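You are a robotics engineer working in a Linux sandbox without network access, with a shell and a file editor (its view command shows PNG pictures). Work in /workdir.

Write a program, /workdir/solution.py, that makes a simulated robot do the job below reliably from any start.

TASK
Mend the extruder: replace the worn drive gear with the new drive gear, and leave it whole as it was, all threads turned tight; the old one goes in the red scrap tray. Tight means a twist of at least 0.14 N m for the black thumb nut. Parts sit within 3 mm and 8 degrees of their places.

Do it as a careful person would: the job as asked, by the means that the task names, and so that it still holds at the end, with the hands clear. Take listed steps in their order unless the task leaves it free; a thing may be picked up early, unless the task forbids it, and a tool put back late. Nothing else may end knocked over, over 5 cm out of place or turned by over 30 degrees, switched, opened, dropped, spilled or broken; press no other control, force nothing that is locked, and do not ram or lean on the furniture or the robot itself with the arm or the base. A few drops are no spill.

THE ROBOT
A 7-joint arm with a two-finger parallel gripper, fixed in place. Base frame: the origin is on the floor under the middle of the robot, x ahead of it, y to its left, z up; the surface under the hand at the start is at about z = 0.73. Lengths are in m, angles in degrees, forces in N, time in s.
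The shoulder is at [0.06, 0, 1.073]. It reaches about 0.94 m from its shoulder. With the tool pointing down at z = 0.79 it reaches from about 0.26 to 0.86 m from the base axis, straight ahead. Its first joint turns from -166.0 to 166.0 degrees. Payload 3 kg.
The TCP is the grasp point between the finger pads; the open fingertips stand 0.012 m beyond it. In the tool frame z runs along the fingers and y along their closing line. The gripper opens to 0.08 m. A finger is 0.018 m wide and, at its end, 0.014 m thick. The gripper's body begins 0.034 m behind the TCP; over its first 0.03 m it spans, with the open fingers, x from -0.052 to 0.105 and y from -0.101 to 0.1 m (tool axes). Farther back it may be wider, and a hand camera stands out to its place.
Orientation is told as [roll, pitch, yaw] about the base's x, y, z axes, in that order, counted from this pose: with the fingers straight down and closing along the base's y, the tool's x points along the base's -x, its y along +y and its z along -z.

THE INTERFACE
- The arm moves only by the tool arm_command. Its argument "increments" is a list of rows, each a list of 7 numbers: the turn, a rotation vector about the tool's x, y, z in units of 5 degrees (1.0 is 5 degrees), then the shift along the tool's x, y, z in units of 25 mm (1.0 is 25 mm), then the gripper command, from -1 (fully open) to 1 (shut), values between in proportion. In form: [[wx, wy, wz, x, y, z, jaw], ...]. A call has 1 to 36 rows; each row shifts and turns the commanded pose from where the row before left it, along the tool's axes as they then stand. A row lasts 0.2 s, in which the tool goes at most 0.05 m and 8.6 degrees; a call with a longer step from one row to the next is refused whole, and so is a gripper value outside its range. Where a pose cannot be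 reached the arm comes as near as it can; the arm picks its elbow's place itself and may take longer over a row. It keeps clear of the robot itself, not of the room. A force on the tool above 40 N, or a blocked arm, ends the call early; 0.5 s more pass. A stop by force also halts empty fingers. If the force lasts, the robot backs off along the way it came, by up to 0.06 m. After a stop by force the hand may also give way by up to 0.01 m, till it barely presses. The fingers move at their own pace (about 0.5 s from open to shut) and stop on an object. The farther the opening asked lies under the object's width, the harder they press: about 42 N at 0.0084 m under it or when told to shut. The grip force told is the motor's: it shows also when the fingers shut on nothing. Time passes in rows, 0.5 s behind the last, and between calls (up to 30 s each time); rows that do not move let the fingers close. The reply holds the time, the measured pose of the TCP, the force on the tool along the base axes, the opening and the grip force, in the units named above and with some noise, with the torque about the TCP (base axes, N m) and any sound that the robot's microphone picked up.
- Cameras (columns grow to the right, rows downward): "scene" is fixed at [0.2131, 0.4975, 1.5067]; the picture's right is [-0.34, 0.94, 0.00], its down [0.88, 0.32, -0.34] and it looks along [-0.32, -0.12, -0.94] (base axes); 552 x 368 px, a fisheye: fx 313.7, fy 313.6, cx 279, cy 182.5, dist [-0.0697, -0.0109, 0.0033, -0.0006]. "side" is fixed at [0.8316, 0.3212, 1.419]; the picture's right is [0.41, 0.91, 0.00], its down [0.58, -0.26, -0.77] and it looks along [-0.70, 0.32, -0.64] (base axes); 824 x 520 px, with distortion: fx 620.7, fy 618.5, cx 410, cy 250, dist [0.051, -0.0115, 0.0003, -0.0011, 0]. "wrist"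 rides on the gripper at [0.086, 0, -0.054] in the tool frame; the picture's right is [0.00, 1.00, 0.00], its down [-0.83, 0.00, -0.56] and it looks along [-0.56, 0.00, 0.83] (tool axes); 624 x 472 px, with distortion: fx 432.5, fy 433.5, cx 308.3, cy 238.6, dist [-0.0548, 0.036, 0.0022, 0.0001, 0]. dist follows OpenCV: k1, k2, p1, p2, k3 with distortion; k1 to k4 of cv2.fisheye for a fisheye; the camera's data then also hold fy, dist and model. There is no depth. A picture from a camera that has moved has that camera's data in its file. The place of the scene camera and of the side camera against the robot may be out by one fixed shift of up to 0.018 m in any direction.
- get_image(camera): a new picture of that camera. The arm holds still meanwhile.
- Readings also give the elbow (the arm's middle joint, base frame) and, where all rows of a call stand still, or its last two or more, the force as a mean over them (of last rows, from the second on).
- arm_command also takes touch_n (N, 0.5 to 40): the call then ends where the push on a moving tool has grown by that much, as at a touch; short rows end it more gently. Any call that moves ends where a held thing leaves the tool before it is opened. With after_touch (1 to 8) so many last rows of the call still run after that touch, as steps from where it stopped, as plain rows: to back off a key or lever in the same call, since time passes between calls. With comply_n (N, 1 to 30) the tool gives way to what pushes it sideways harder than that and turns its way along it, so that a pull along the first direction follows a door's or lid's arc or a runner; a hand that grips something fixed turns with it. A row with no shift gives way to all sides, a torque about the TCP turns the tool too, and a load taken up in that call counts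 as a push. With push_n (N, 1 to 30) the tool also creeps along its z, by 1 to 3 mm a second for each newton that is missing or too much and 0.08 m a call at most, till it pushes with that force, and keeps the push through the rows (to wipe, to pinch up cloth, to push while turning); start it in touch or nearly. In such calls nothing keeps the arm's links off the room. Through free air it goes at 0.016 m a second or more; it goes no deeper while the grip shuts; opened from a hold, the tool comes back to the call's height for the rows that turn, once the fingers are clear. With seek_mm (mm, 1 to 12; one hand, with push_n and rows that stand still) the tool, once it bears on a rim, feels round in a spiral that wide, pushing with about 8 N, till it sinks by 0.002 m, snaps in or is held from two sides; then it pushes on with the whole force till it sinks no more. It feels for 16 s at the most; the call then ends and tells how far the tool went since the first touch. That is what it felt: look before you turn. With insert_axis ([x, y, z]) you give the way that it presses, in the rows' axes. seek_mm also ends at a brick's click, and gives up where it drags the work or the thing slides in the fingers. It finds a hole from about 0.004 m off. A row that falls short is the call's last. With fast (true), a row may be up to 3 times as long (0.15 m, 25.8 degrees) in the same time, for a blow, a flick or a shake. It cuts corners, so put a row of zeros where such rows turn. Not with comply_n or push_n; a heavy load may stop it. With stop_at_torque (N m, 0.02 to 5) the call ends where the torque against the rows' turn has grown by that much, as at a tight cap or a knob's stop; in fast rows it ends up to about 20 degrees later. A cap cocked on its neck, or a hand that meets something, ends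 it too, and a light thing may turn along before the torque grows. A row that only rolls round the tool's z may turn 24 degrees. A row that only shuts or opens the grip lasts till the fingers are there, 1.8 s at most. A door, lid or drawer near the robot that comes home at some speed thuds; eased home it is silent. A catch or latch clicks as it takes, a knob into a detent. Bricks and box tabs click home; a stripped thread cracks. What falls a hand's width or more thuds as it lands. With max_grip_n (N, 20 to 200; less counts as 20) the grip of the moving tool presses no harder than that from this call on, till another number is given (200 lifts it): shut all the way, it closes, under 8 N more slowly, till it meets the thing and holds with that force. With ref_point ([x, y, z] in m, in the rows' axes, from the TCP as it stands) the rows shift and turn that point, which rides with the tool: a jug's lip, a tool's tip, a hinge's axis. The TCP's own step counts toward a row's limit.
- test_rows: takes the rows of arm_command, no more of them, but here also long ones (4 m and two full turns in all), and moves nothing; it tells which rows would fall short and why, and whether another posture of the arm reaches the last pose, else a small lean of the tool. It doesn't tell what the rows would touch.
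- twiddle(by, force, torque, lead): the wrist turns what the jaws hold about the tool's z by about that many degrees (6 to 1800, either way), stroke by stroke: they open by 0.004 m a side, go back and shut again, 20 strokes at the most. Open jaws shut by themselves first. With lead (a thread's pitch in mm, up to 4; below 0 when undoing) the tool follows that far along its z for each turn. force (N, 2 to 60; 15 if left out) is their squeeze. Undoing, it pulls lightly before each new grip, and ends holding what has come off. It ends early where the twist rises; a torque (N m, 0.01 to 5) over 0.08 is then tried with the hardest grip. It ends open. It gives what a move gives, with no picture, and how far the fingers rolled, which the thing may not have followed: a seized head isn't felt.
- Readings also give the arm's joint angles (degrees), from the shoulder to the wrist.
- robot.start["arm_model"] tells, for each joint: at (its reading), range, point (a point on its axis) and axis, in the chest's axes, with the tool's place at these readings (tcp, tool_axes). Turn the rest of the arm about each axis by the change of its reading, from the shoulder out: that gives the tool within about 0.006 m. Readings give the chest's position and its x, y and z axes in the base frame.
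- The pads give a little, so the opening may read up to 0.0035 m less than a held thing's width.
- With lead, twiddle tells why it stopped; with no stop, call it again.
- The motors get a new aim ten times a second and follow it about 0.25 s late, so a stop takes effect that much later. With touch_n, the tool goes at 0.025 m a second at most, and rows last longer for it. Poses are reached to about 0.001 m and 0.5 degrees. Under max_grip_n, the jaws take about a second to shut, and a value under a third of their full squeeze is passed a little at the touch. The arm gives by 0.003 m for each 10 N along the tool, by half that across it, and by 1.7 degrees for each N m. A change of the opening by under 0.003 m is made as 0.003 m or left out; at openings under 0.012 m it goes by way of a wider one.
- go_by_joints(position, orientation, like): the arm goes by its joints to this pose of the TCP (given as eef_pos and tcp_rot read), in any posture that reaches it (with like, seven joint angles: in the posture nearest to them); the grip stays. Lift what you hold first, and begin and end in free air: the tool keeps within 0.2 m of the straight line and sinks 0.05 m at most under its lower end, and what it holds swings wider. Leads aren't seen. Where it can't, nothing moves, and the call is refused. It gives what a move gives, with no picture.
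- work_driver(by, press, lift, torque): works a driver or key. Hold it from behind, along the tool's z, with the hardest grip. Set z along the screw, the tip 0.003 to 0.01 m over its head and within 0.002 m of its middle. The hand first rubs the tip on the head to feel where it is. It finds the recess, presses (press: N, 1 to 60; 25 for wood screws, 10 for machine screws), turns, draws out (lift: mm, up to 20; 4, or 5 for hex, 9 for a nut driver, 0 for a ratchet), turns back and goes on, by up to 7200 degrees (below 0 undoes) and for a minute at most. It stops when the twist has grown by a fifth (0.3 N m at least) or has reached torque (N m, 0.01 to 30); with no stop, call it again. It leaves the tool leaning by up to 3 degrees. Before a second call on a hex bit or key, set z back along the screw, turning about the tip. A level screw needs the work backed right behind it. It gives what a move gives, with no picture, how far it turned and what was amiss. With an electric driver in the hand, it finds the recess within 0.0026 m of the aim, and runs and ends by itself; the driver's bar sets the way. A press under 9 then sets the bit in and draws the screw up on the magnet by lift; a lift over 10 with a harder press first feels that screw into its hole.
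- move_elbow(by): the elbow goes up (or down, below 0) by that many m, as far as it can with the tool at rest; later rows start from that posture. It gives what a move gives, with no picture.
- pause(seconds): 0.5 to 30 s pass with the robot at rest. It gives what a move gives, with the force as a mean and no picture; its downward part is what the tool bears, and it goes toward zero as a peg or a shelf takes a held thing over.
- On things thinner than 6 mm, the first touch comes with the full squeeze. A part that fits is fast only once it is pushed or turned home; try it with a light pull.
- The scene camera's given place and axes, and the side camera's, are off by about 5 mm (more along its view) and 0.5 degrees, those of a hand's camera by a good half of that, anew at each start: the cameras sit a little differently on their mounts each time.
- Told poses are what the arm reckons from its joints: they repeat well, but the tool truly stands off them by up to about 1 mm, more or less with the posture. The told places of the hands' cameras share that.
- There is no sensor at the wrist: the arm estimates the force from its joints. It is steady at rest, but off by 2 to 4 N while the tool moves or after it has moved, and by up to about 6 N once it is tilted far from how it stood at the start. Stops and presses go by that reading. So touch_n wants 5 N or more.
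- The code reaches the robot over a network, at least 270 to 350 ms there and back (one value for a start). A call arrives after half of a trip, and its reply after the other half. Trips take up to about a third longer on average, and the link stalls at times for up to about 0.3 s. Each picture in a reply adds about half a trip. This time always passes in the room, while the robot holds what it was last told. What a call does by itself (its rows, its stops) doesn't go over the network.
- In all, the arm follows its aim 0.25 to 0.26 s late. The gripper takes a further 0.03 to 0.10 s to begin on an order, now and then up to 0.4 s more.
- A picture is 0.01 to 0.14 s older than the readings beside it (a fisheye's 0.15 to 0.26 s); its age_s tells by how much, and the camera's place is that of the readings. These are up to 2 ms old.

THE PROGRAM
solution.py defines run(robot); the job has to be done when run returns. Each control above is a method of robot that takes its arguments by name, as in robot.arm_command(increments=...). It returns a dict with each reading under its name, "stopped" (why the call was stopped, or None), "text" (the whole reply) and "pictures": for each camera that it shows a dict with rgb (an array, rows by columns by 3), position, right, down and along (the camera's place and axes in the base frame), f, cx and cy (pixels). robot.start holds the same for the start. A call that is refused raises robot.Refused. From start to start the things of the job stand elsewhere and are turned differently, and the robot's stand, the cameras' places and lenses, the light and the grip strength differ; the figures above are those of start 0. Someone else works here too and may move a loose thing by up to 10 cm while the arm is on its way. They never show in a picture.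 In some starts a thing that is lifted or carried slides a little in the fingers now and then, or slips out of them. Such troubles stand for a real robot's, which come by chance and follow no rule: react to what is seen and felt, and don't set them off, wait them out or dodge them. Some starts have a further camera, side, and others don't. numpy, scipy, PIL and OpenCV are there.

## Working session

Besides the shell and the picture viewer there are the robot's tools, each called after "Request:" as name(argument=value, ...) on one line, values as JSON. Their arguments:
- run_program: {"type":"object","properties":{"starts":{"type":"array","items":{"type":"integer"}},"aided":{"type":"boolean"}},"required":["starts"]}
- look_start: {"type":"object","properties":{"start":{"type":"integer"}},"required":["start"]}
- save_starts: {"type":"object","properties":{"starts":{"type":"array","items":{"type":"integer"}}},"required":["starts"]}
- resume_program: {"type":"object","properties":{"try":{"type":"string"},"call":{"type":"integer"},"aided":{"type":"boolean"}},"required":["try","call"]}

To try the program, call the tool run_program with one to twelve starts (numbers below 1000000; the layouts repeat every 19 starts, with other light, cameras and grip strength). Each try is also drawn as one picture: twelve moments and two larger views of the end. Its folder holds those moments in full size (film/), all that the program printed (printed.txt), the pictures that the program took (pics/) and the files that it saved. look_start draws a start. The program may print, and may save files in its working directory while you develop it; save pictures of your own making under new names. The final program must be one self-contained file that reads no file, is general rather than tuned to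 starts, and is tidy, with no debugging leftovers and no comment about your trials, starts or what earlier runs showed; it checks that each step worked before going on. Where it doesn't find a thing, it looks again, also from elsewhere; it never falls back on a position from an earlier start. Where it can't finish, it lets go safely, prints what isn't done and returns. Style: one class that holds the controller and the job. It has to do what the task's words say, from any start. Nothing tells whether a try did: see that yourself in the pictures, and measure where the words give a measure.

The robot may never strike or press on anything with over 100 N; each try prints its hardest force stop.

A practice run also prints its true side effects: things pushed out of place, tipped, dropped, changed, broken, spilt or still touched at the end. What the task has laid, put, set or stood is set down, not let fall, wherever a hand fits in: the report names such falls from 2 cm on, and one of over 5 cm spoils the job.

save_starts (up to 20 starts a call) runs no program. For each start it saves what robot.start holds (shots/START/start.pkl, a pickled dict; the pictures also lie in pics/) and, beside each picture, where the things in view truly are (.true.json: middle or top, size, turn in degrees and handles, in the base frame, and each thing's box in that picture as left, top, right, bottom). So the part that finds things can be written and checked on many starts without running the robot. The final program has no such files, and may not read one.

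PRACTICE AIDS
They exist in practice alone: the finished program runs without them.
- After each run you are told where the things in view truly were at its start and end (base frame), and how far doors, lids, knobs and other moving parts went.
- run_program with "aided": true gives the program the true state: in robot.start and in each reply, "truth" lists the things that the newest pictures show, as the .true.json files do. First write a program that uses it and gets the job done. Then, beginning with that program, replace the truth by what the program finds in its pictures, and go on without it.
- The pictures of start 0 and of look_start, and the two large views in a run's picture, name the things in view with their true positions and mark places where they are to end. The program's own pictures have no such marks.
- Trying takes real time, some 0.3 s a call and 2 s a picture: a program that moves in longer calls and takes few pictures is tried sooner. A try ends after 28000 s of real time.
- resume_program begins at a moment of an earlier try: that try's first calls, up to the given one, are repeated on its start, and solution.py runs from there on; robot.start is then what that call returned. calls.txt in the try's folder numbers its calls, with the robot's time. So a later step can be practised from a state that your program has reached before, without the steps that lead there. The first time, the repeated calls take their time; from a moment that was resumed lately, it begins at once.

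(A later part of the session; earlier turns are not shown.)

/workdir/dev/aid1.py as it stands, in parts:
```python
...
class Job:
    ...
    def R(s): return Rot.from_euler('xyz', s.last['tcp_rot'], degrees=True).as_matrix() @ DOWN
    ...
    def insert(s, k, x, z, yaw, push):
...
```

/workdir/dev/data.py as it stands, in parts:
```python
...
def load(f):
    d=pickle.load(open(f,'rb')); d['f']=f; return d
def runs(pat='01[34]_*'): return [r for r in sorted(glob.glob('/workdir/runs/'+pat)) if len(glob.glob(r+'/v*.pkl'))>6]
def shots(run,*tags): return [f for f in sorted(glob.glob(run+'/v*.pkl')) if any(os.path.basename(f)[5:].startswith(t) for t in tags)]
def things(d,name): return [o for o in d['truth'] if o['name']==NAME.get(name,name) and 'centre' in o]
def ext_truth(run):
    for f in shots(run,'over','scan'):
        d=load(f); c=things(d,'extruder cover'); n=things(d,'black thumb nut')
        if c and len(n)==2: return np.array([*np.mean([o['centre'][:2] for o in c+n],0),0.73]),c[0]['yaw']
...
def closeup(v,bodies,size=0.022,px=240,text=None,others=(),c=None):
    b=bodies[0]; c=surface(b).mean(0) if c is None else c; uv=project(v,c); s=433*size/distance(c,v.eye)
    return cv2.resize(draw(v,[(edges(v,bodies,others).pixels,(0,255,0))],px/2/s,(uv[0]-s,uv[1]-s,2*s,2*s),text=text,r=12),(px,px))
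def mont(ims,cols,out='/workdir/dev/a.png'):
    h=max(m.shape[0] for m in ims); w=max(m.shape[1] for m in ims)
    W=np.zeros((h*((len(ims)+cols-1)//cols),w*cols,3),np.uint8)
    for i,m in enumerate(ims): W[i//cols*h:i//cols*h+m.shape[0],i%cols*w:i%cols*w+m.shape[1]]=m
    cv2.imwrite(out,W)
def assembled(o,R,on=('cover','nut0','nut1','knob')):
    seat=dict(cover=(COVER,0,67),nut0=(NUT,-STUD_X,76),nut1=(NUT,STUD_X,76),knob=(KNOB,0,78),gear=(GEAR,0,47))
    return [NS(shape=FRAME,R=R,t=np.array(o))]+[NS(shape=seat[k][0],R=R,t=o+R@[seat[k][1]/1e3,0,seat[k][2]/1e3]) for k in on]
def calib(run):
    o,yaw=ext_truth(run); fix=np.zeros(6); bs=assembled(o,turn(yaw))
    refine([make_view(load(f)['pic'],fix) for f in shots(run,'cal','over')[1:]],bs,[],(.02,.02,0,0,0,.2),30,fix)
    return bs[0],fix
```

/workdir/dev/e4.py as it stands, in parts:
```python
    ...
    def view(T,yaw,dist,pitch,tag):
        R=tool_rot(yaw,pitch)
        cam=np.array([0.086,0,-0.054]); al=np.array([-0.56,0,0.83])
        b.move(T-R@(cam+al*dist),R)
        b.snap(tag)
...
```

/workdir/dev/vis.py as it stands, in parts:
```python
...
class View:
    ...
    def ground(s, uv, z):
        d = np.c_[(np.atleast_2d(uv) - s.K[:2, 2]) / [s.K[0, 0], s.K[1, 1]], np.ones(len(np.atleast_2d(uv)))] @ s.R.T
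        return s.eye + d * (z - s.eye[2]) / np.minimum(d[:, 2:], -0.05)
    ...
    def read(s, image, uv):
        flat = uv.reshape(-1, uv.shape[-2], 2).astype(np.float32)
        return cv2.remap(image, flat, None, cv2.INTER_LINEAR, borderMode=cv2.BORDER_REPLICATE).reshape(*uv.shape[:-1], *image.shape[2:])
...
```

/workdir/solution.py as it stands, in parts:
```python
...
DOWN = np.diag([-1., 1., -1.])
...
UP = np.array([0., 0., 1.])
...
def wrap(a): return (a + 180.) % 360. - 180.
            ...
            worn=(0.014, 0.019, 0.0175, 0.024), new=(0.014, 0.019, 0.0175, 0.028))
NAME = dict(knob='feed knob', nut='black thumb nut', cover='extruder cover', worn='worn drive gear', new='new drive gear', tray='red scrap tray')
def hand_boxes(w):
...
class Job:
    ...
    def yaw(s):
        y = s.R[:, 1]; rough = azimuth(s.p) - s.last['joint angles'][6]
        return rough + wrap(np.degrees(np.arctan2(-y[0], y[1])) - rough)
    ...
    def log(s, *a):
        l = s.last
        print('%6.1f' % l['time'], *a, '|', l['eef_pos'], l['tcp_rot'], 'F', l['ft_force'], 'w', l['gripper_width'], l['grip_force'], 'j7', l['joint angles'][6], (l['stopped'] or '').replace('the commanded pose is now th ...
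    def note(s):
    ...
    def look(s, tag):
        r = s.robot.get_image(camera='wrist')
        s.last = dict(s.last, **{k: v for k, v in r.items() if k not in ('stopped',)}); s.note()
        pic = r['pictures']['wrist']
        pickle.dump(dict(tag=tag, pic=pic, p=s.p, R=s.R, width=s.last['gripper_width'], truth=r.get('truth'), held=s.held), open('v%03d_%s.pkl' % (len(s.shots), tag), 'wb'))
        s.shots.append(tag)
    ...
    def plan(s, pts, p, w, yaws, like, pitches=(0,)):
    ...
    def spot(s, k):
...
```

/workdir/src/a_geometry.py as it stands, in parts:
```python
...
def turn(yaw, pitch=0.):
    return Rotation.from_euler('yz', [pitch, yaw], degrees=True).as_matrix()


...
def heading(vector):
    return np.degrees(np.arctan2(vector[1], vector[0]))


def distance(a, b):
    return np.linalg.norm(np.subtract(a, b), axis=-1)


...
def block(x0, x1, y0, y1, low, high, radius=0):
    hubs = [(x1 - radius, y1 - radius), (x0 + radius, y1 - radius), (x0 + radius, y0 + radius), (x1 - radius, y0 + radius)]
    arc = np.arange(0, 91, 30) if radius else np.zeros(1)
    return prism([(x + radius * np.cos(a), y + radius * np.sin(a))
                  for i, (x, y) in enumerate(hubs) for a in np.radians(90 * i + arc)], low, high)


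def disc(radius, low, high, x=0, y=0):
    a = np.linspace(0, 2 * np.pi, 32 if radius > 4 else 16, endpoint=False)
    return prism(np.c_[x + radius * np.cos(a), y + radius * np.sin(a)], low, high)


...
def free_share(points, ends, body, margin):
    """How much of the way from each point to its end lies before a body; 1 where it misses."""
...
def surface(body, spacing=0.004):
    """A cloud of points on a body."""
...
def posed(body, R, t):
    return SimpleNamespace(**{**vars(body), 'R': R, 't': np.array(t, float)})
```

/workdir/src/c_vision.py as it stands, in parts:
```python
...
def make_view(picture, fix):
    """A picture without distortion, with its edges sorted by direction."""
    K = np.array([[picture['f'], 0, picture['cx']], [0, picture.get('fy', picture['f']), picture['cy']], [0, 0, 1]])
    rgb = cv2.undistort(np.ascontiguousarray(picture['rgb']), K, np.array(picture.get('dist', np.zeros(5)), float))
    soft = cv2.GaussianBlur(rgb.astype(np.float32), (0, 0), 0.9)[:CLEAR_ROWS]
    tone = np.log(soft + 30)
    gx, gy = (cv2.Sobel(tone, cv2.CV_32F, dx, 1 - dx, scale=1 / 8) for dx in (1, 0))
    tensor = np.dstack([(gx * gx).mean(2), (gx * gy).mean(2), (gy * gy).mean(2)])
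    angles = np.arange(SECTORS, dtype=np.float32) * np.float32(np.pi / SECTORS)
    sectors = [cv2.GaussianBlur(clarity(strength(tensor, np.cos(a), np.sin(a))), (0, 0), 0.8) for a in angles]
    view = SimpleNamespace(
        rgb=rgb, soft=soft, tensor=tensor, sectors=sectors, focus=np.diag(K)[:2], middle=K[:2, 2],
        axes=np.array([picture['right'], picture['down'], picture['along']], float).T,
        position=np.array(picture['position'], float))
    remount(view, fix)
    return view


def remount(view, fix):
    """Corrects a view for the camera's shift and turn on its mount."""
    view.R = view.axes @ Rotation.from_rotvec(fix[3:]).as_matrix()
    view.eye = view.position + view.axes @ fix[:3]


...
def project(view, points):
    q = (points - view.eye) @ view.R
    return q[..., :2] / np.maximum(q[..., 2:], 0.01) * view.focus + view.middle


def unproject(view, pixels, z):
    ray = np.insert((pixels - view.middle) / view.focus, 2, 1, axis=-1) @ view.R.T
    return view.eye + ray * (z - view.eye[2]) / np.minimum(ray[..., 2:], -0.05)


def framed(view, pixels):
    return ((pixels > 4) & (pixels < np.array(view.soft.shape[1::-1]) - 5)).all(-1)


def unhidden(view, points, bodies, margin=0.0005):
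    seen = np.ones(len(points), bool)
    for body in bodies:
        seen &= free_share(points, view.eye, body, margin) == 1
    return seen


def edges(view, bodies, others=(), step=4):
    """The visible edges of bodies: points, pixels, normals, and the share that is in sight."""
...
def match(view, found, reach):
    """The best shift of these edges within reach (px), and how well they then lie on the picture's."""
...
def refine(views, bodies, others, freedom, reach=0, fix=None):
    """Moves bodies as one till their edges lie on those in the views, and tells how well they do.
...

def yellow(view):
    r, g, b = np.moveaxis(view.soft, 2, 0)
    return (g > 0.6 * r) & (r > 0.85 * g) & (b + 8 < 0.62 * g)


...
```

```bash
cd /workdir; python - <<'E'
import glob,re,numpy as np,collections
r=collections.defaultdict(list)
for f in glob.glob('runs/01[34]*/printed.txt'):
    for l in open(f):
        m=re.search(r'screw (\d+) \[.*?\] (\S+) \[(\S+), (\S+), (\S+)\]',l)
        if m: r[int(m[1])].append((float(m[2]),float(m[5])))
for k,v in r.items(): v=np.array(v); print(k,len(v),v[:,1].mean().round(3),v[:,1].std().round(3))
a=np.array(r[8])[:,0];b=np.array(r[9])[:,0];c=np.array(r[10])[:,0]; print((a-b)%360); print((b-c+180)%360-180)
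E
cat runs/014_start21/printed.txt | tail -5 | cut -c1-200; ls -la runs/014_start21/*.txt
```

```text
0 23 0.03 0.146
8 23 0.067 0.15
9 23 0.088 0.153
10 23 0.113 0.127
1 4 0.062 0.074
2 4 0.155 0.051
3 4 0.125 0.036
4 4 0.148 0.15
5 4 0.17 0.075
6 4 0.13 0.096
7 4 0.098 0.043
[19. 29. 16. 34.  4. 29. 18. 46. 19. 31. 16. 17. 31. 14. 26. 13. 31. 19.
 35. 19. 34. 17. 26.]
[1. 1. 1. 0. 0. 1. 1. 1. 1. 1. 0. 1. 1. 1. 0. 1. 1. 1. 2. 1. 1. 0. 1.]
       674.7 ['heard: snap']
 674.7 STOP | [0.0497, 0.727, 0.8217] [-0.1, 0.2, -170.1] F [1.0, 0.6, -0.9] w 0.023 39.7 j7 -91.8 stopped in row 3: it sank and bears again, or is held from two sides; 
 674.7 seek knob -0.0002 | [0.0497, 0.727, 0.8217] [-0.1, 0.2, -170.1] F [1.0, 0.6, -0.9] w 0.023 39.7 j7 -91.8 stopped in row 3: it sank and bears again, or is held from two sides; 
       inhand in knob [ 1.4 -0.8  4.7] tilt 0 w 0.023
        [0.051, 0.728, 0.817] 0
-rw-r--r-- 1 agent agent  8979 Jan  1  1970 runs/014_start21/calls.txt
-rw-r--r-- 1 agent agent 12795 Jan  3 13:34 runs/014_start21/printed.txt
```

```bash
cd /workdir && grep -h "knob top" runs/01[34]*/printed.txt | awk '{print $7}' | tr '\n' ' '; cat > src/b_things.py <<'E'

# ---------------------------------------------------------------- the things

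STUD_X = 38.6
STUD_TOP = 0.087
FRAME = [
    block(-27.5, 27.5, -27.5, 27.5, 0, 20), block(-43, 43, -7.3, 7.3, 0, 2), block(-20.7, 20.7, -21, 21, 20, 42, 4),
    block(-47, 47, -20.3, 28, 42.3, 47.5), block(-47.2, -29.7, -12, 14, 47, 66.8), block(29.7, 47.2, -12, 14, 47, 66.8),
    block(-30, 23.5, 23, 28, 47, 56), disc(6.5, 47, 55.5, y=15.6),
    disc(2.5, 67, 86.5, -STUD_X), disc(2.5, 67, 86.5, STUD_X), disc(2.3, 47, 86.6)]
FITTINGS = [block(47, 59, 1, 11, 47, 58), block(-59, -47, 1, 11, 47, 58)]
TRAY = [block(-50, 50, 37, 40, 0, 24), block(-50, 50, -40, -37, 0, 24), block(47, 50, -40, 40, 0, 24),
        block(-50, -47, -40, 40, 0, 24), block(-50, 50, -40, 40, 0, 4)]
KNOB = [disc(11.6, 0, 10.1), disc(10.9, 10.1, 15.2), disc(9.7, 15.2, 16.4), disc(2.8, 0, 0)]
NUT = [disc(4.8, 0, 4), disc(9.6, 4, 13.5), disc(2.6, 13.5, 13.5), disc(2.6, 0, 0)]
GEAR = [disc(6.8, 0, 2.3), disc(6.4, 2.3, 8.5), disc(6.8, 8.5, 18.7), disc(2.7, 18.7, 18.7), disc(2.7, 0, 0)]
COVER = [block(-47.7, 47.7, -13, 13, 0, 9, 5)] + [disc(3, z, z, x) for x in (-STUD_X, 0, STUD_X) for z in (0, 9)]

# width: between the jaws; waist: the height at which they take it; tilts: those at which it can
# rest; across: the hand's yaw against the extruder's when it is taken off or put on.
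KINDS = {
    'knob': dict(shape=KNOB, width=0.023, waist=0.008, tilts=(0, 90, 180), round=True, across=180),
    'nut': dict(shape=NUT, width=0.019, waist=0.0095, tilts=(0, 40, 90, 180), round=True, across=90),
    'cover': dict(shape=COVER, width=0.0255, waist=0.0045, tilts=(0,), round=False, across=180),
    'gear': dict(shape=GEAR, width=0.013, waist=0.0135, tilts=(0, 90, 180), round=True, across=90),
    'tray': dict(shape=TRAY, waist=0.012, tilts=(0,), round=False),
}


def make_thing(name, kind, colour, state, seat=(0, 0)):
    """A thing is 'on' its stud or shaft, 'loose', 'held' or 'lost'; R and t are its pose."""
    thing = SimpleNamespace(name=name, kind=kind, colour=colour, state=state, R=np.eye(3), t=np.zeros(3),
                            seat=np.array([seat[0], 0, seat[1]]) / 1000, **KINDS[kind])
    thing.cloud = surface(thing)
    return thing


def waist(thing):
    return thing.t + thing.waist * thing.R[:, 2]


def underside(thing):
    return thing.t[2] + (thing.cloud @ thing.R[2]).min()


def tilt(thing, yaw):
    """How far a thing's axis leans along this heading."""
    axis = thing.R[:, 2]
    return np.degrees(np.arctan2(axis @ turn(yaw)[:, 0], axis[2]))


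def bearing(R):
    """The yaw of axes that are pitched but not rolled."""
    return heading(R[:, 1]) - 90


def rested(thing, R, place):
    """The thing as it would rest, turned by R, with its waist over a place on a surface."""
    return posed(thing, R, place - np.r_[thing.waist * R[:2, 2], (thing.cloud @ R[2]).min()])


def resting_turns(thing):
    if not thing.round:
        return [turn(yaw) for yaw in range(0, 180, 5)]
    return [turn(yaw, lean) for lean in thing.tilts for yaw in (range(0, 360, 15) if lean % 180 else (0,))]

E
python - <<'E'
s=open('/workdir/src/c_vision.py').read()
s=s[:s.index('\ndef yellow(view)')]
s+='''
def hues(rgb):
    r, g, b = np.moveaxis(rgb, -1, 0)
    return dict(yellow=(g > 0.6 * r) & (r > 0.85 * g) & (b + 6 < 0.66 * g),
                red=(r > 1.35 * g + 10) & (r > 1.35 * b + 10) & (g < 1.25 * b + 14),
                blue=(b > 1.5 * g + 3) & (b > 0.9 * r),
                grey=np.ptp(rgb, axis=-1) < 0.36 * rgb.max(-1) + 8)


def busy(view):
    return np.sqrt(view.tensor[..., 0] + view.tensor[..., 2]) > 0.022


def bare(view):
    """The pixels of the largest plain grey patch."""
    labels, _ = ndimage.label(ndimage.binary_opening(hues(view.soft)['grey'] & ~busy(view), iterations=2))
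    return labels == 1 + np.bincount(labels.ravel(), minlength=2)[1:].argmax()


def silhouette(view, bodies, grow=0):
    mask = np.zeros(view.soft.shape[:2], np.uint8)
    for body in bodies:
        for solid in body.shape:
            corners = np.vstack([np.insert(solid.corners, 2, z, axis=1) for z in (solid.low, solid.high)])
            pixels = np.round(project(view, corners @ body.R.T + body.t)).astype(np.int32)
            cv2.fillConvexPoly(mask, cv2.convexHull(pixels), 1)
    return cv2.morphologyEx(mask, cv2.MORPH_DILATE if grow > 0 else cv2.MORPH_ERODE, np.ones((3, 3)), iterations=abs(grow)) > 0


def colours(view, thing, others):
    """The share of each hue on a thing, and how bright its darkest and brightest parts are against the ground."""
    hidden = silhouette(view, [body for body in others if distance(body.t, view.eye) < distance(thing.t, view.eye) and body.shape is not TRAY])
    inside = view.soft[silhouette(view, [thing], -1)]
    around = view.soft[silhouette(view, [thing], 10) & ~silhouette(view, [thing], 4)]
    if len(inside) < 20 or len(around) < 20:
        return None
    dark, bright = np.percentile(inside.max(1), [15, 85]) / (np.median(around.max(1)) + 1)
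    return SimpleNamespace(dark=dark, bright=bright, **{hue: mask.mean() for hue, mask in hues(inside).items()})


def blobs(mask, least):
    """The middle, the half size and the area (px) of each patch of a mask."""
    stats = cv2.connectedComponentsWithStats(mask.astype(np.uint8))[2][1:]
    return [(s[:2] + s[2:4] / 2, s[2:4].max() / 2, s[4]) for s in stats if s[4] >= least]

'''
open('/workdir/src/c_vision.py','w').write(s)
E
cat > dev/t6.py <<'E'
from data import *
import collections
K=dict(knob='knob',nut='nut',new='gear',cover='cover',worn='gear',tray='tray'); res=collections.defaultdict(list); ims=[]
for run in runs():
    ext,fix=calib(run); o,_=ext_truth(run)
    for f in shots(run,'left','find','near','over','cal','tray','end'):
        d=load(f); v=make_view(d['pic'],fix)
        for k in K:
          for th in things(d,k):
            if th['tilt']>5 or th['centre'][2]>0.75: continue
            b=make_thing(k,K[k],None,'loose'); b=rested(b,turn(th['yaw']),np.array([*th['centre'][:2],0.73+0.004*(k=='worn')]))
            oth=assembled(ext.t,ext.R)
            if edges(v,[b],oth).share<0.9 or d['held']: continue
            t0=b.t.copy(); sc=refine([v],[b],oth,(.02,.02,0,0,0,0 if b.round else .2),8); c=colours(v,b,[])
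            res[k].append([distance(b.t,t0)*1000,sc,c.yellow,c.red,c.blue,c.grey,c.dark,c.bright,distance(b.t,v.eye)])
            if k=='tray' and 'cal' in f and len(ims)<4 or k=='knob' and 'near' in f and len(ims)<8 and len(ims)>3: ims.append(closeup(v,[b],0.07 if k=='tray' else 0.016,400,others=oth))
np.set_printoptions(linewidth=200,suppress=True)
print('err score yellow red blue grey dark bright dist')
for k,r in res.items():
    r=np.array(r); print(k,len(r)); print(np.percentile(r,[0,3,50,97,100],axis=0).round(2))
mont(ims,4)
E
cd dev; export OMP_NUM_THREADS=1; time python t6.py
```

```text
0.8377] 0.8376] 0.8364] 0.8372] 0.8374] 0.8375] 0.8374] 0.8375] 0.8376] 0.8374] 0.8382] 0.8377] 0.8375] err score yellow red blue grey dark bright dist
new 92
[[0.15 0.58 0.19 0.   0.   0.   0.16 1.13 0.13]
 [0.3  0.59 0.28 0.   0.   0.01 0.25 1.2  0.14]
 [1.01 0.68 0.82 0.   0.   0.07 0.39 1.89 0.22]
 [1.82 0.76 0.92 0.05 0.   0.65 0.89 3.82 0.46]
 [2.03 0.79 0.94 0.07 0.   0.77 1.1  5.62 0.5 ]]
knob 97
[[0.12 0.49 0.46 0.   0.   0.   0.34 1.39 0.14]
 [0.21 0.53 0.78 0.   0.   0.   0.44 1.59 0.14]
 [0.9  0.63 0.99 0.   0.   0.   0.69 2.36 0.21]
 [1.74 0.69 1.   0.02 0.   0.05 1.43 3.67 0.25]
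 [1.88 0.7  1.   0.04 0.   0.48 2.34 4.99 0.26]]
nut 121
[[0.06 0.57 0.   0.   0.   0.99 0.02 0.11 0.13]
 [0.2  0.62 0.   0.   0.   1.   0.03 0.19 0.14]
 [0.75 0.72 0.   0.   0.   1.   0.05 0.77 0.2 ]
 [2.02 0.8  0.   0.   0.   1.   0.1  1.19 0.24]
 [2.42 0.83 0.   0.   0.   1.   0.19 1.48 0.28]]
cover 25
[[0.12 0.75 0.   0.   0.   0.99 0.48 1.51 0.19]
 [0.18 0.75 0.   0.   0.   1.   0.48 1.53 0.19]
 [0.63 0.82 0.   0.   0.   1.   1.94 3.07 0.2 ]
 [2.41 0.88 0.   0.   0.   1.   2.55 3.52 0.25]
 [2.54 0.88 0.   0.   0.   1.   2.59 3.56 0.25]]
worn 36
[[0.17 0.62 0.   0.34 0.   0.03 0.05 0.35 0.18]
 [0.25 0.62 0.   0.36 0.   0.04 0.05 0.37 0.19]
 [1.13 0.7  0.   0.5  0.03 0.18 0.1  0.48 0.25]
 [2.23 0.77 0.05 0.65 0.09 0.36 0.2  0.62 0.33]
 [3.74 0.79 0.16 0.66 0.13 0.52 0.28 0.73 0.34]]
tray 29
[[0.1  0.4  0.   0.93 0.   0.   0.48 1.53 0.2 ]
 [0.15 0.42 0.   0.96 0.   0.   0.61 1.54 0.2 ]
 [0.95 0.54 0.   0.98 0.   0.02 0.87 1.89 0.33]
 [2.96 0.66 0.   1.   0.01 0.29 1.17 3.44 0.48]
 [4.27 0.7  0.   1.   0.01 0.44 1.2  3.65 0.49]]
real	0m24.609s
user	0m22.637s
sys	0m1.115s
```

View /workdir/dev/a.png

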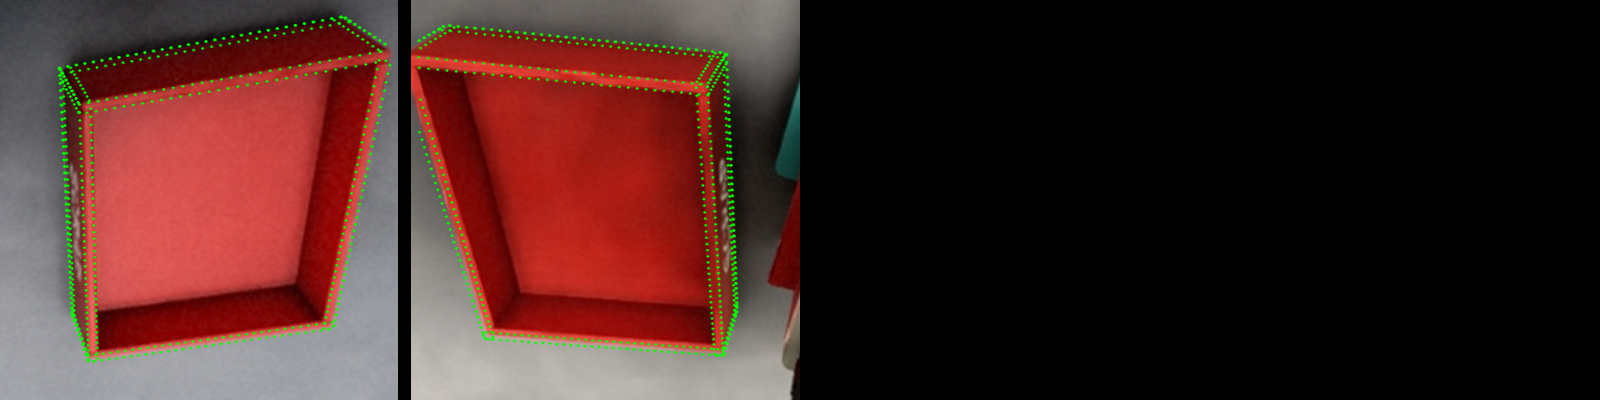

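```bash
cd /workdir && python - <<'E'
s=open('src/b_things.py').read()
a=s.index('TRAY = '); b=s.index('KNOB = ')
s=s[:a]+'''TRAY = [block(-50, 50, 37, 40, 0, 24), block(-50, 50, -40, -37, 0, 24), block(47, 50, -37, 37, 0, 24),
        block(-50, -47, -37, 37, 0, 24), block(-47, 47, -37, 37, 0, 4)]
'''+s[b:]
s=s.replace('''

def make_thing(''','''COLOURS = {
    'yellow': lambda c: c.yellow > 0.35,
    'black': lambda c: c.dark < 0.4 and c.yellow < 0.15,
    'white': lambda c: c.grey > 0.7 and c.bright > 1.1,
    'brass': lambda c: c.yellow > 0.12 and c.bright > 0.85,
    'dull': lambda c: c.dark < 0.7,
    'red': lambda c: c.red > 0.5,
}


def make_thing(''')
open('src/b_things.py','w').write(s)
s=open('src/c_vision.py').read()
a=s.index('def colours('); b=s.index('def blobs(')
s=s[:a]+'''def colours(view, thing, others):
    """The share of each hue on a thing, and how bright its dark and light parts are against the ground."""
    inner = silhouette(view, [thing], -1)
    pixels = np.argwhere(inner)[::1 + inner.sum() // 400]
    points = unproject(view, pixels[:, ::-1], underside(thing) + 0.008)
    inside = view.soft[tuple(pixels[unhidden(view, points, others)].T)]
    around = view.soft[silhouette(view, [thing], 10) & ~silhouette(view, [thing], 4)]
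    if len(inside) < 20 or len(around) < 20:
        return None
    dark, bright = np.percentile(inside.max(1), [15, 85]) / (np.median(around.max(1)) + 1)
    return SimpleNamespace(dark=dark, bright=bright, **{hue: mask.mean() for hue, mask in hues(inside).items()})


def fit(view, thing, others, freedom, reach):
    """Fits a thing to a view and tells how well it matches in outline, if it does so in colour."""
    score = refine([view], [thing], others, freedom, reach)
    seen = colours(view, thing, others)
    return score if seen and COLOURS[thing.colour](seen) else 0.


def identify(view, thing, others, place, reach):
    """The likeliest of all ways in which a thing may rest near a place: its score and the posed thing."""
    guesses = []
    for R in resting_turns(thing):
        guess = rested(thing, R, place)
        found = edges(view, [guess], others)
        if found.share > 0.4:
            shift, score = match(view, found, reach)
            middle = waist(guess)
            guess.t += unproject(view, project(view, middle) + shift, middle[2]) - middle
            guesses.append((score, guess))
    best, tried = (0., thing), []
    for _, guess in sorted(guesses, key=lambda pair: -pair[0]):
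        kind = round(guess.R[2, 2], 2)
        if tried.count(kind) < 3:
            tried.append(kind)
            best = max(best, (fit(view, guess, others, sliding(guess), 3), guess), key=lambda pair: pair[0])
    return best


def sliding(thing):
    """The freedom of a thing on a level surface."""
    return 0.02, 0.02, 0, 0, 0, 0 if thing.round and abs(thing.R[2, 2]) > 0.99 else 0.2


'''+s[b:]
open('src/c_vision.py','w').write(s)
E
cat > src/d_job.py <<'E'

# ---------------------------------------------------------------- the robot

SHOULDER = np.array([0.06, 0., 1.073])
BENCH = 0.73
TIP = np.array([0.0095, 0., 0.012])
KNOB_TOUCH = 0.1075
PITCHES = (0, 10, -10, 20, -20, -25, 30, 40, 48)
HOVER = 0.05
CELL, CELLS = 0.005, 221
SURE = 0.45
LEAD = 0.0008
THREAD = 0.0048
STROKE = 240


def tool_axes(yaw, pitch=0.):
    """With no pitch the fingers point down; more pitch raises the camera's side."""
    return turn(yaw, pitch) @ DOWN


def azimuth(point):
    return heading(point - SHOULDER)


def roll_near(yaw, point):
    """The same yaw, counted so that it lies nearest the middle of the last joint's range."""
    middle = azimuth(point) + 45
    return middle + wrap(yaw - middle)


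def pose(point, yaw, pitch=0., **more):
    return SimpleNamespace(p=np.array(point, float), yaw=roll_near(yaw, point), pitch=pitch, R=tool_axes(yaw, pitch), **more)


def backed_off(place, by=HOVER):
    return pose(place.p - by * place.R[:, 2], place.yaw, place.pitch)


def wrist(place):
    flange = place.p - 0.207 * place.R[:, 2]
    out = np.cross(place.R[:, 2], np.cross(flange - SHOULDER, place.R[:, 2]))
    return flange - 0.088 * out / np.linalg.norm(out)


def reachable(place):
    return (distance(wrist(place), SHOULDER) < 0.712 and wrist(place)[2] > BENCH + 0.09
            and distance(place.p[:2], 0) > 0.33 and abs(place.yaw - azimuth(place.p) - 45) < 140)


def hand_boxes(opening):
    """The fingers, the gripper and its camera as x, y and z ranges in the tool frame."""
    half = opening / 2
    return [[-0.0105, 0.0105, -half - 0.016, half + 0.016, -0.008, 0.012],
            [-0.0105, 0.0105, -half - 0.027, half + 0.027, -0.034, -0.008],
            [-0.024, 0.024, -0.103, 0.103, -0.045, -0.034], [-0.032, 0.032, -0.103, 0.103, -0.3, -0.045],
            [-0.053, -0.02, -0.035, 0.035, -0.3, -0.044], [0.02, 0.062, -0.016, 0.016, -0.3, -0.076],
            [0.062, 0.077, -0.016, 0.016, -0.3, -0.069], [0.077, 0.113, -0.016, 0.016, -0.3, -0.048]]


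def clearance(points, place, boxes):
    """The room between the hand at a pose and the nearest of the points, up to 0.05 m."""
    boxes = np.array(boxes)
    local = (points - place.p) @ place.R
    local = local[(np.abs(local[:, :2]) < 0.165).all(1) & (local[:, 2] < 0.08)]
    gaps = np.maximum(boxes[None, :, 0::2] - local[:, None], local[:, None] - boxes[None, :, 1::2])
    room = distance(np.maximum(gaps, 0), 0) + np.minimum(gaps.max(2), 0)
    return min(room.min(initial=0.05), distance(points, wrist(place)).min(initial=1) - 0.075)


def roomiest(places, points, boxes, enough):
    """The first pose within reach that has enough room, or else the one with the most."""
    best = None
    for place in filter(reachable, places):
        place.room = clearance(points, place, boxes)
        if place.room >= enough:
            return place
        if best is None or place.room > best.room + 0.0005:
            best = place
    return best


def tip_depth(pitch):
    return TIP[2] * np.cos(np.radians(pitch)) + TIP[0] * abs(np.sin(np.radians(pitch)))


def grip_pose(thing, yaw, pitch=0.):
    """The pose that has a thing's waist between the pads and the fingertips just off its support."""
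    towards = tool_axes(yaw, pitch) @ (TIP * [-np.clip(pitch / 35, -0.7, 0.7), 0, 1])
    rise = max(0.004, underside(thing) + 0.0015 + tip_depth(pitch) - waist(thing)[2])
    return pose(waist(thing) + towards * rise / towards[2], yaw, pitch)


def setting_pitch(thing, held_tilt):
    """The pitch that sets a held thing down as nearly upright as can be, and the tilt that it is left with."""
    for rest in sorted({sign * lean for lean in thing.tilts for sign in (1, -1)}, key=abs):
        pitch = np.clip(wrap(rest - held_tilt), min(PITCHES), max(PITCHES))
        if abs(wrap(held_tilt + pitch - rest)) < 20:
            return pitch, rest
    return 0., held_tilt


class ExtruderRepair:
    """Moves the arm, keeps track of the things on the bench and does the job."""

    def __init__(self, robot):
        self.robot = robot
        self.reading = robot.start
        self.aim = self.p, self.R
        self.opening = 0.08
        self.camera = (np.array(robot.start['pictures']['wrist']['position']) - self.p) @ self.R
        self.fix = np.zeros(6)
        self.frame = SimpleNamespace(shape=FRAME, R=np.eye(3), t=np.zeros(3))
        self.bare = np.zeros((CELLS, CELLS), bool)
        self.bench = self.bare.copy()
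        self.cells = None
        self.surroundings = np.zeros((0, 3))
        self.knob = make_thing('feed knob', 'knob', 'yellow', 'on', (0, 78))
        self.nuts = [make_thing(name + ' thumb nut', 'nut', 'black', 'on', (x, 76))
                     for name, x in (('first', -STUD_X), ('second', STUD_X))]
        self.cover = make_thing('cover', 'cover', 'white', 'on', (0, 67))
        self.worn = make_thing('worn gear', 'gear', 'dull', 'on', (0, 47))
        self.new = make_thing('new gear', 'gear', 'brass', 'lost', (0, 47))
        self.tray = make_thing('scrap tray', 'tray', 'red', 'lost')
        self.things = [self.tray, self.knob, *self.nuts, self.cover, self.worn, self.new]
        self.held = None

    # ------------------------------------------------------------ readings and motion

    @property
    def p(self):
        return np.array(self.reading['eef_pos'], float)

    @property
    def R(self):
        return Rotation.from_euler('xyz', self.reading['tcp_rot'], degrees=True).as_matrix() @ DOWN

    @property
    def here(self):
        """The tool's pose, with its yaw counted along the last joint's travel."""
        place = pose(self.p, bearing(self.R), np.degrees(np.arcsin(self.R[2, 0])))
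        rough = azimuth(self.p) - self.reading['joint angles'][6]
        place.yaw = rough + wrap(place.yaw - rough)
        return place

    def send(self, steps, **options):
        """Runs steps (a turn in degrees and a shift in m, tool axes); tells whether all were done."""
        p, R = self.aim
        for first in range(0, len(steps), 36):
            part = np.array(steps[first:first + 36], float)
            for step in part:
                p, R = p + R @ step[3:], R @ Rotation.from_rotvec(step[:3], degrees=True).as_matrix()
            rows = np.c_[part[:, :3] / 5, part[:, 3:] / 0.025, np.full(len(part), 1 - self.opening / 0.04)]
            self.reading = self.robot.arm_command(increments=rows.tolist(), **options)
            if self.reading['stopped'] or distance(self.p, p) > 0.006 or Rotation.from_matrix(R.T @ self.R).magnitude() > 0.05:
                self.aim = self.p, self.R
                return False
        self.aim = p, R
        return True

    def move(self, goal, step=0.04, **options):
        """Goes straight to a pose; tells whether it got there."""
        start, (p, R) = self.here, self.aim
        count = int(max(distance(goal.p, p) / step, np.hypot(goal.yaw - start.yaw, goal.pitch - start.pitch) / 7)) + 1
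        steps = []
        for share in np.arange(1, count + 1) / count:
            axes = tool_axes(start.yaw + share * (goal.yaw - start.yaw), start.pitch + share * (goal.pitch - start.pitch))
            steps.append([*Rotation.from_matrix(R.T @ axes).as_rotvec(degrees=True), *(goal.p - p) @ R / count])
            R = axes
        if not self.send(steps, **options):
            return False
        # The joints stick a little, so the truth lies between what was asked and what is read.
        self.aim = (goal.p + self.p) / 2, Rotation.from_matrix([R, self.R]).mean().as_matrix()
        return True

    def shift(self, by, step=0.025, **options):
        goal = self.here
        goal.p = self.aim[0] + by
        return self.move(goal, step, **options)

    def rise_to(self, z, step=0.025):
        return self.shift(UP * (z - self.aim[0][2]), step)

    def settle(self, goal):
        for _ in range(3):
            if not self.move(goal, 0.012):
                return False
            if distance(self.p, goal.p) < 0.0005:
                break
        return True

    def touch_down(self, z):
        """Goes down till something bears or the tool is at z, and tells the height reached."""
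        for _ in range(3):
            before = self.p[2]
            self.shift(UP * (z - self.aim[0][2]), 0.002, touch_n=6)
            if self.p[2] < z + 0.004 or before - self.p[2] < 0.001:
                break
        return self.p[2]

    def jaws(self, opening, **options):
        self.opening = opening
        self.send([np.zeros(6)], **options)

    def roll(self, angle, **options):
        return self.send([[0, 0, angle / 10, 0, 0, 0]] * 10, **options)

    def travel(self, goal):
        """Goes up, across at the lowest clear height, and down; tells whether it got there."""
        start, points, boxes = self.here, self.obstacles(), self.boxes()
        for z in np.arange(max(start.p[2], goal.p[2]), max(start.p[2], goal.p[2], BENCH + 0.26) + 0.001, 0.015):
            way = (pose([*(start.p + s * (goal.p - start.p))[:2], z], start.yaw + s * (goal.yaw - start.yaw),
                        start.pitch + s * (goal.pitch - start.pitch)) for s in np.linspace(0, 1, 25))
            if all(clearance(points, place, boxes) > 0.004 for place in way):
                break
        if z > start.p[2] + 0.002 and not self.rise_to(z):
            return False
        if not self.move(pose([*goal.p[:2], z], goal.yaw, goal.pitch)):
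            return False
        return z < goal.p[2] + 0.002 or self.move(goal, 0.025)

    # ------------------------------------------------------------ what stands where

    def at(self, x, y, z):
        return self.frame.t + self.frame.R @ [x, y, z]

    def yaw(self, against_extruder):
        return bearing(self.frame.R) + against_extruder

    def seated(self, part, above=0.):
        return posed(part, self.frame.R, self.at(*part.seat) + UP * above)

    def assemble(self):
        """Puts the parts that are on the extruder where its pose has them; gives all its bodies."""
        parts = [part for part in self.things if part.state == 'on']
        for part in parts:
            part.R, part.t = self.frame.R, self.at(*part.seat)
        return [self.frame] + parts

    def others(self, thing=None):
        """All bodies but one whose places are known."""
        if self.held:
            self.held.R, self.held.t = self.R @ self.held.grip.R, self.p + self.R @ self.held.grip.t
        return [self.frame] + [other for other in self.things if other is not thing and other.state != 'lost']

    def obstacles(self, but=None):
        bodies = [self.frame, SimpleNamespace(shape=FITTINGS, R=self.frame.R, t=self.frame.t)]
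        clouds = [thing.cloud @ thing.R.T + thing.t for thing in self.things if thing is not but and thing is not self.held]
        return np.vstack([self.surroundings, *map(surface, bodies), *clouds])

    def boxes(self):
        """The hand and what it holds, allowing for that having slid down."""
        if not self.held:
            return hand_boxes(self.opening)
        load = self.held.cloud @ self.held.grip.R.T + self.held.grip.t
        return hand_boxes(self.held.width) + [np.c_[load.min(0), load.max(0) + 0.005 * UP].ravel()]

    def support(self, point, bodies):
        """The place on the bench or on one of the bodies that lies under a point."""
        top, bottom = (np.array([[*point[:2], self.frame.t[2] + z]]) for z in (0.1, 0))
        return (top + (bottom - top) * min(free_share(top, bottom, body, 0)[0] for body in bodies))[0]

    def in_tray(self, point):
        return self.tray.state != 'lost' and (np.abs((point - self.tray.t) @ self.tray.R) < (0.048, 0.038, 0.024)).all()

    def floor(self, point):
        """The place on the bench or in the tray that lies under a point."""
        place = np.array([*point[:2], self.frame.t[2]])
        return place + UP * TRAY[-1].high * self.in_tray(place)

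    def chart(self, view):
        """Adds the bare bench in a view to the map; what lies beyond it counts as rising steeply."""
        pixels = project(view, self.cells)
        inside = framed(view, pixels) & ((self.cells - view.eye) @ view.R[:, 2] > 0.05)
        seen = np.zeros_like(self.bare)
        seen[inside] = bare(view)[tuple(np.round(pixels[inside]).astype(int).T[::-1])]
        if self.bare.any() and (seen & self.bare).sum() < 0.1 * seen.sum():
            return
        self.bare |= seen
        covered = self.bare.copy()
        for body in self.others():
            index = np.round((surface(body) - self.cells[0, 0])[:, :2] / CELL).astype(np.int32).clip(0, CELLS - 1)
            covered |= cv2.fillConvexPoly(np.zeros(covered.shape, np.uint8), cv2.convexHull(index[:, ::-1].copy()), 1) > 0
        brush = cv2.getStructuringElement(cv2.MORPH_ELLIPSE, (9, 9))
        self.bench = ndimage.binary_fill_holes(cv2.morphologyEx(covered.astype(np.uint8), cv2.MORPH_CLOSE, brush))
        beyond = ndimage.distance_transform_edt(~self.bench)[::2, ::2] * CELL
        raised = self.cells[::2, ::2] + UP * np.minimum(0.01 + 1.45 * beyond, 0.27)[..., None]
        self.surroundings = raised[(beyond > 0) & (beyond < 0.19)]

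    def on_bench(self, points):
        index = np.round((points - self.cells[0, 0])[..., :2] / CELL).astype(int).clip(0, CELLS - 1)
        return self.bench[index[..., 0], index[..., 1]]

    # ------------------------------------------------------------ looking

    def picture(self):
        return make_view(self.robot.get_image(camera='wrist')['pictures']['wrist'], self.fix)

    def look(self, closely=None):
        """Takes a picture and brings the places of the loose things up to date."""
        view = self.picture()
        for thing in self.things:
            if thing.state == 'loose':
                self.track(view, thing, thing is closely)
        for thing in self.things:
            if thing.state == 'lost':
                self.discover(view, thing)
        return view

    def track(self, view, thing, closely):
        """Refits a thing that is in sight, if looking closely in all ways that it may lie, or finds it gone."""
        others = self.others(thing)
        if edges(view, [thing], others).share < (0.5 if closely else 0.8):
            return
        found = posed(thing, thing.R, thing.t)
        score = fit(view, found, others, sliding(thing), 8)
        if closely:
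            rival = identify(view, thing, others, np.r_[waist(thing)[:2], underside(thing)], 30)
            if rival[0] > score + 0.02:
                score, found = rival
        if score > SURE - 0.07:
            thing.R, thing.t = found.R, found.t
        else:
            thing.state = 'lost'

    def strange(self, view):
        """The pixels on the bench that show something and that no known thing accounts for."""
        known = [posed(body, body.R, body.t) for body in self.others()]
        for body in known:
            body.shape = TRAY[:-1] if body.shape is TRAY else body.shape + FITTINGS * (body.shape is FRAME)
        pixels = np.stack(np.meshgrid(*map(np.arange, view.soft.shape[1::-1])), -1)
        marked = cv2.morphologyEx(busy(view).astype(np.uint8), cv2.MORPH_CLOSE, np.ones((7, 7))) > 0
        marked &= ~silhouette(view, known, 4) & self.on_bench(unproject(view, pixels, self.frame.t[2]))
        return ndimage.binary_opening(marked, iterations=2)

    def discover(self, view, thing):
        """Looks for a lost thing all over the bench in a view."""
        others = self.others(thing)
        marks = hues(view.soft)['red'] & ~silhouette(view, others, 3) if thing is self.tray else self.strange(view)
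        best = SURE, None
        for pixel, size, area in blobs(marks, 60):
            place = self.floor(unproject(view, pixel, self.frame.t[2] + 0.01))
            scale = view.focus[0] / distance(place, view.eye)
            if area > 0.3 * np.ptp(thing.cloud, axis=0)[:2].prod() * scale ** 2:
                score, found = identify(view, thing, others, place, int(min(size + 8, 90)))
                if score > best[0]:
                    best = score, found
        if best[1] is not None:
            found = rested(thing, best[1].R, self.floor(waist(best[1])))
            thing.R, thing.t, thing.state = found.R, found.t, 'loose'

    def discover_on_extruder(self, view, part):
        """Looks for a lost part lying on top of the extruder."""
        others = self.others(part)
        beds = [body for body in others if body is self.frame or body is self.cover and body.state == 'on']
        best = SURE + 0.08, None
        for x in np.arange(-0.039, 0.04, 0.013):
            for y in (-0.014, 0, 0.018):
                place = self.support(self.at(x, y, 0), beds)
                score, found = identify(view, part, others, place, int(0.008 * view.focus[0] / distance(place, view.eye)))
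                if score > best[0] and abs(self.support(waist(found), beds)[2] - place[2]) < 0.012:
                    best = score, found
        if best[1] is not None:
            part.R, part.t, part.state = best[1].R, best[1].t, 'loose'

    def check_stud(self, part):
        """Looks at a part's stud or shaft: how high above its seat the part is on it, or None."""
        self.view_from(self.at(part.seat[0], 0, 0.14), self.yaw(90))
        view, others = self.picture(), self.others(part)
        heights = np.arange(0, STUD_TOP - part.seat[2] + 0.001, 0.001)
        found = self.seated(part, max(heights, key=lambda z: match(view, edges(view, [self.seated(part, z)], others), 2)[1]))
        lean = 0 if part.round else 0.02
        if fit(view, found, others, (0.0003, 0.0003, 0.003, lean, lean, lean), 2) < SURE:
            part.state = 'lost'
            return None
        part.R, part.t, part.state = found.R, found.t, 'on'
        return found.t[2] - self.at(*part.seat)[2]

    def view_from(self, point, yaw):
        """Brings the empty or laden hand as near to an upright pose as reach and room allow."""
        inward = turn(azimuth(point) + 180)[:, 0]
        places = [pose(point + inward * back, yaw + swing) for back in np.arange(0, 0.3, 0.03) for swing in (0, 20, -20, 45, -45)]
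        place = roomiest(places, self.obstacles(), self.boxes(), 0.01)
        if place and place.room > 0:
            self.travel(place)

    def sight(self, thing, place):
        """How much of a thing the camera would see from a pose."""
        view = SimpleNamespace(eye=place.p + place.R @ self.camera)
        return unhidden(view, thing.cloud[::5] @ thing.R.T + thing.t, self.others(thing)).mean()

    def inspect(self, thing):
        """Looks at a thing from where nothing hides it."""
        places = [pose([*waist(thing)[:2], self.frame.t[2] + z], self.yaw(90 + swing))
                  for z in (0.08, 0.13, 0.18) for swing in sorted(range(-180, 180, 20), key=abs)]
        sights = [self.sight(thing, place) for place in places]
        place = roomiest([p for p, seen in zip(places, sights) if seen > 0.85 * max(sights)], self.obstacles(), self.boxes(), 0.01)
        if place and place.room > 0:
            self.travel(place)
        self.look(closely=thing)

    def tour(self):
        """Points and yaws from which to see all round the extruder, the nearest first."""
        return [(self.at(x, y, z), self.yaw(yaw)) for x, y, z, yaw in (
            (0, -0.04, 0.21, 90), (0, 0, 0.19, 0), (0, 0, 0.19, 180), (0, -0.17, 0.25, 90), (0, 0, 0.15, 245),
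            (0.18, -0.06, 0.24, 90), (-0.18, -0.06, 0.24, 90), (0.15, -0.22, 0.25, 90), (-0.15, -0.22, 0.25, 90),
            (0.12, 0.03, 0.2, 30), (-0.12, 0.03, 0.2, 150), (0.3, -0.1, 0.25, 90), (-0.3, -0.1, 0.25, 90))]

    def search(self, thing):
        """Looks for a lost thing: where it last was, on its stud, round about, and on the extruder."""
        last = waist(thing)
        near_extruder = distance(last[:2], self.frame.t[:2]) < 0.07 and thing is not self.tray
        if near_extruder and self.check_stud(thing) is not None:
            return
        stops = [(np.r_[last[:2], self.frame.t[2] + 0.18], azimuth(last))] * bool(thing.t.any()) + self.tour()
        for number, (point, yaw) in enumerate(stops):
            self.view_from(point, yaw)
            view = self.look()
            self.chart(view)
            if thing.state == 'lost':
                self.discover(view, thing)
            for yaw in (90, 160, 20) if near_extruder and number == 5 else ():
                if thing.state == 'lost':
                    self.view_from(self.at(0, 0, 0.14), self.yaw(yaw))
                    self.discover_on_extruder(self.picture(), thing)
            if thing.state != 'lost':
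                return
        raise RuntimeError(f'the {thing.name} is nowhere to be seen')

    # ------------------------------------------------------------ finding the extruder

    def spot_extruder(self, view):
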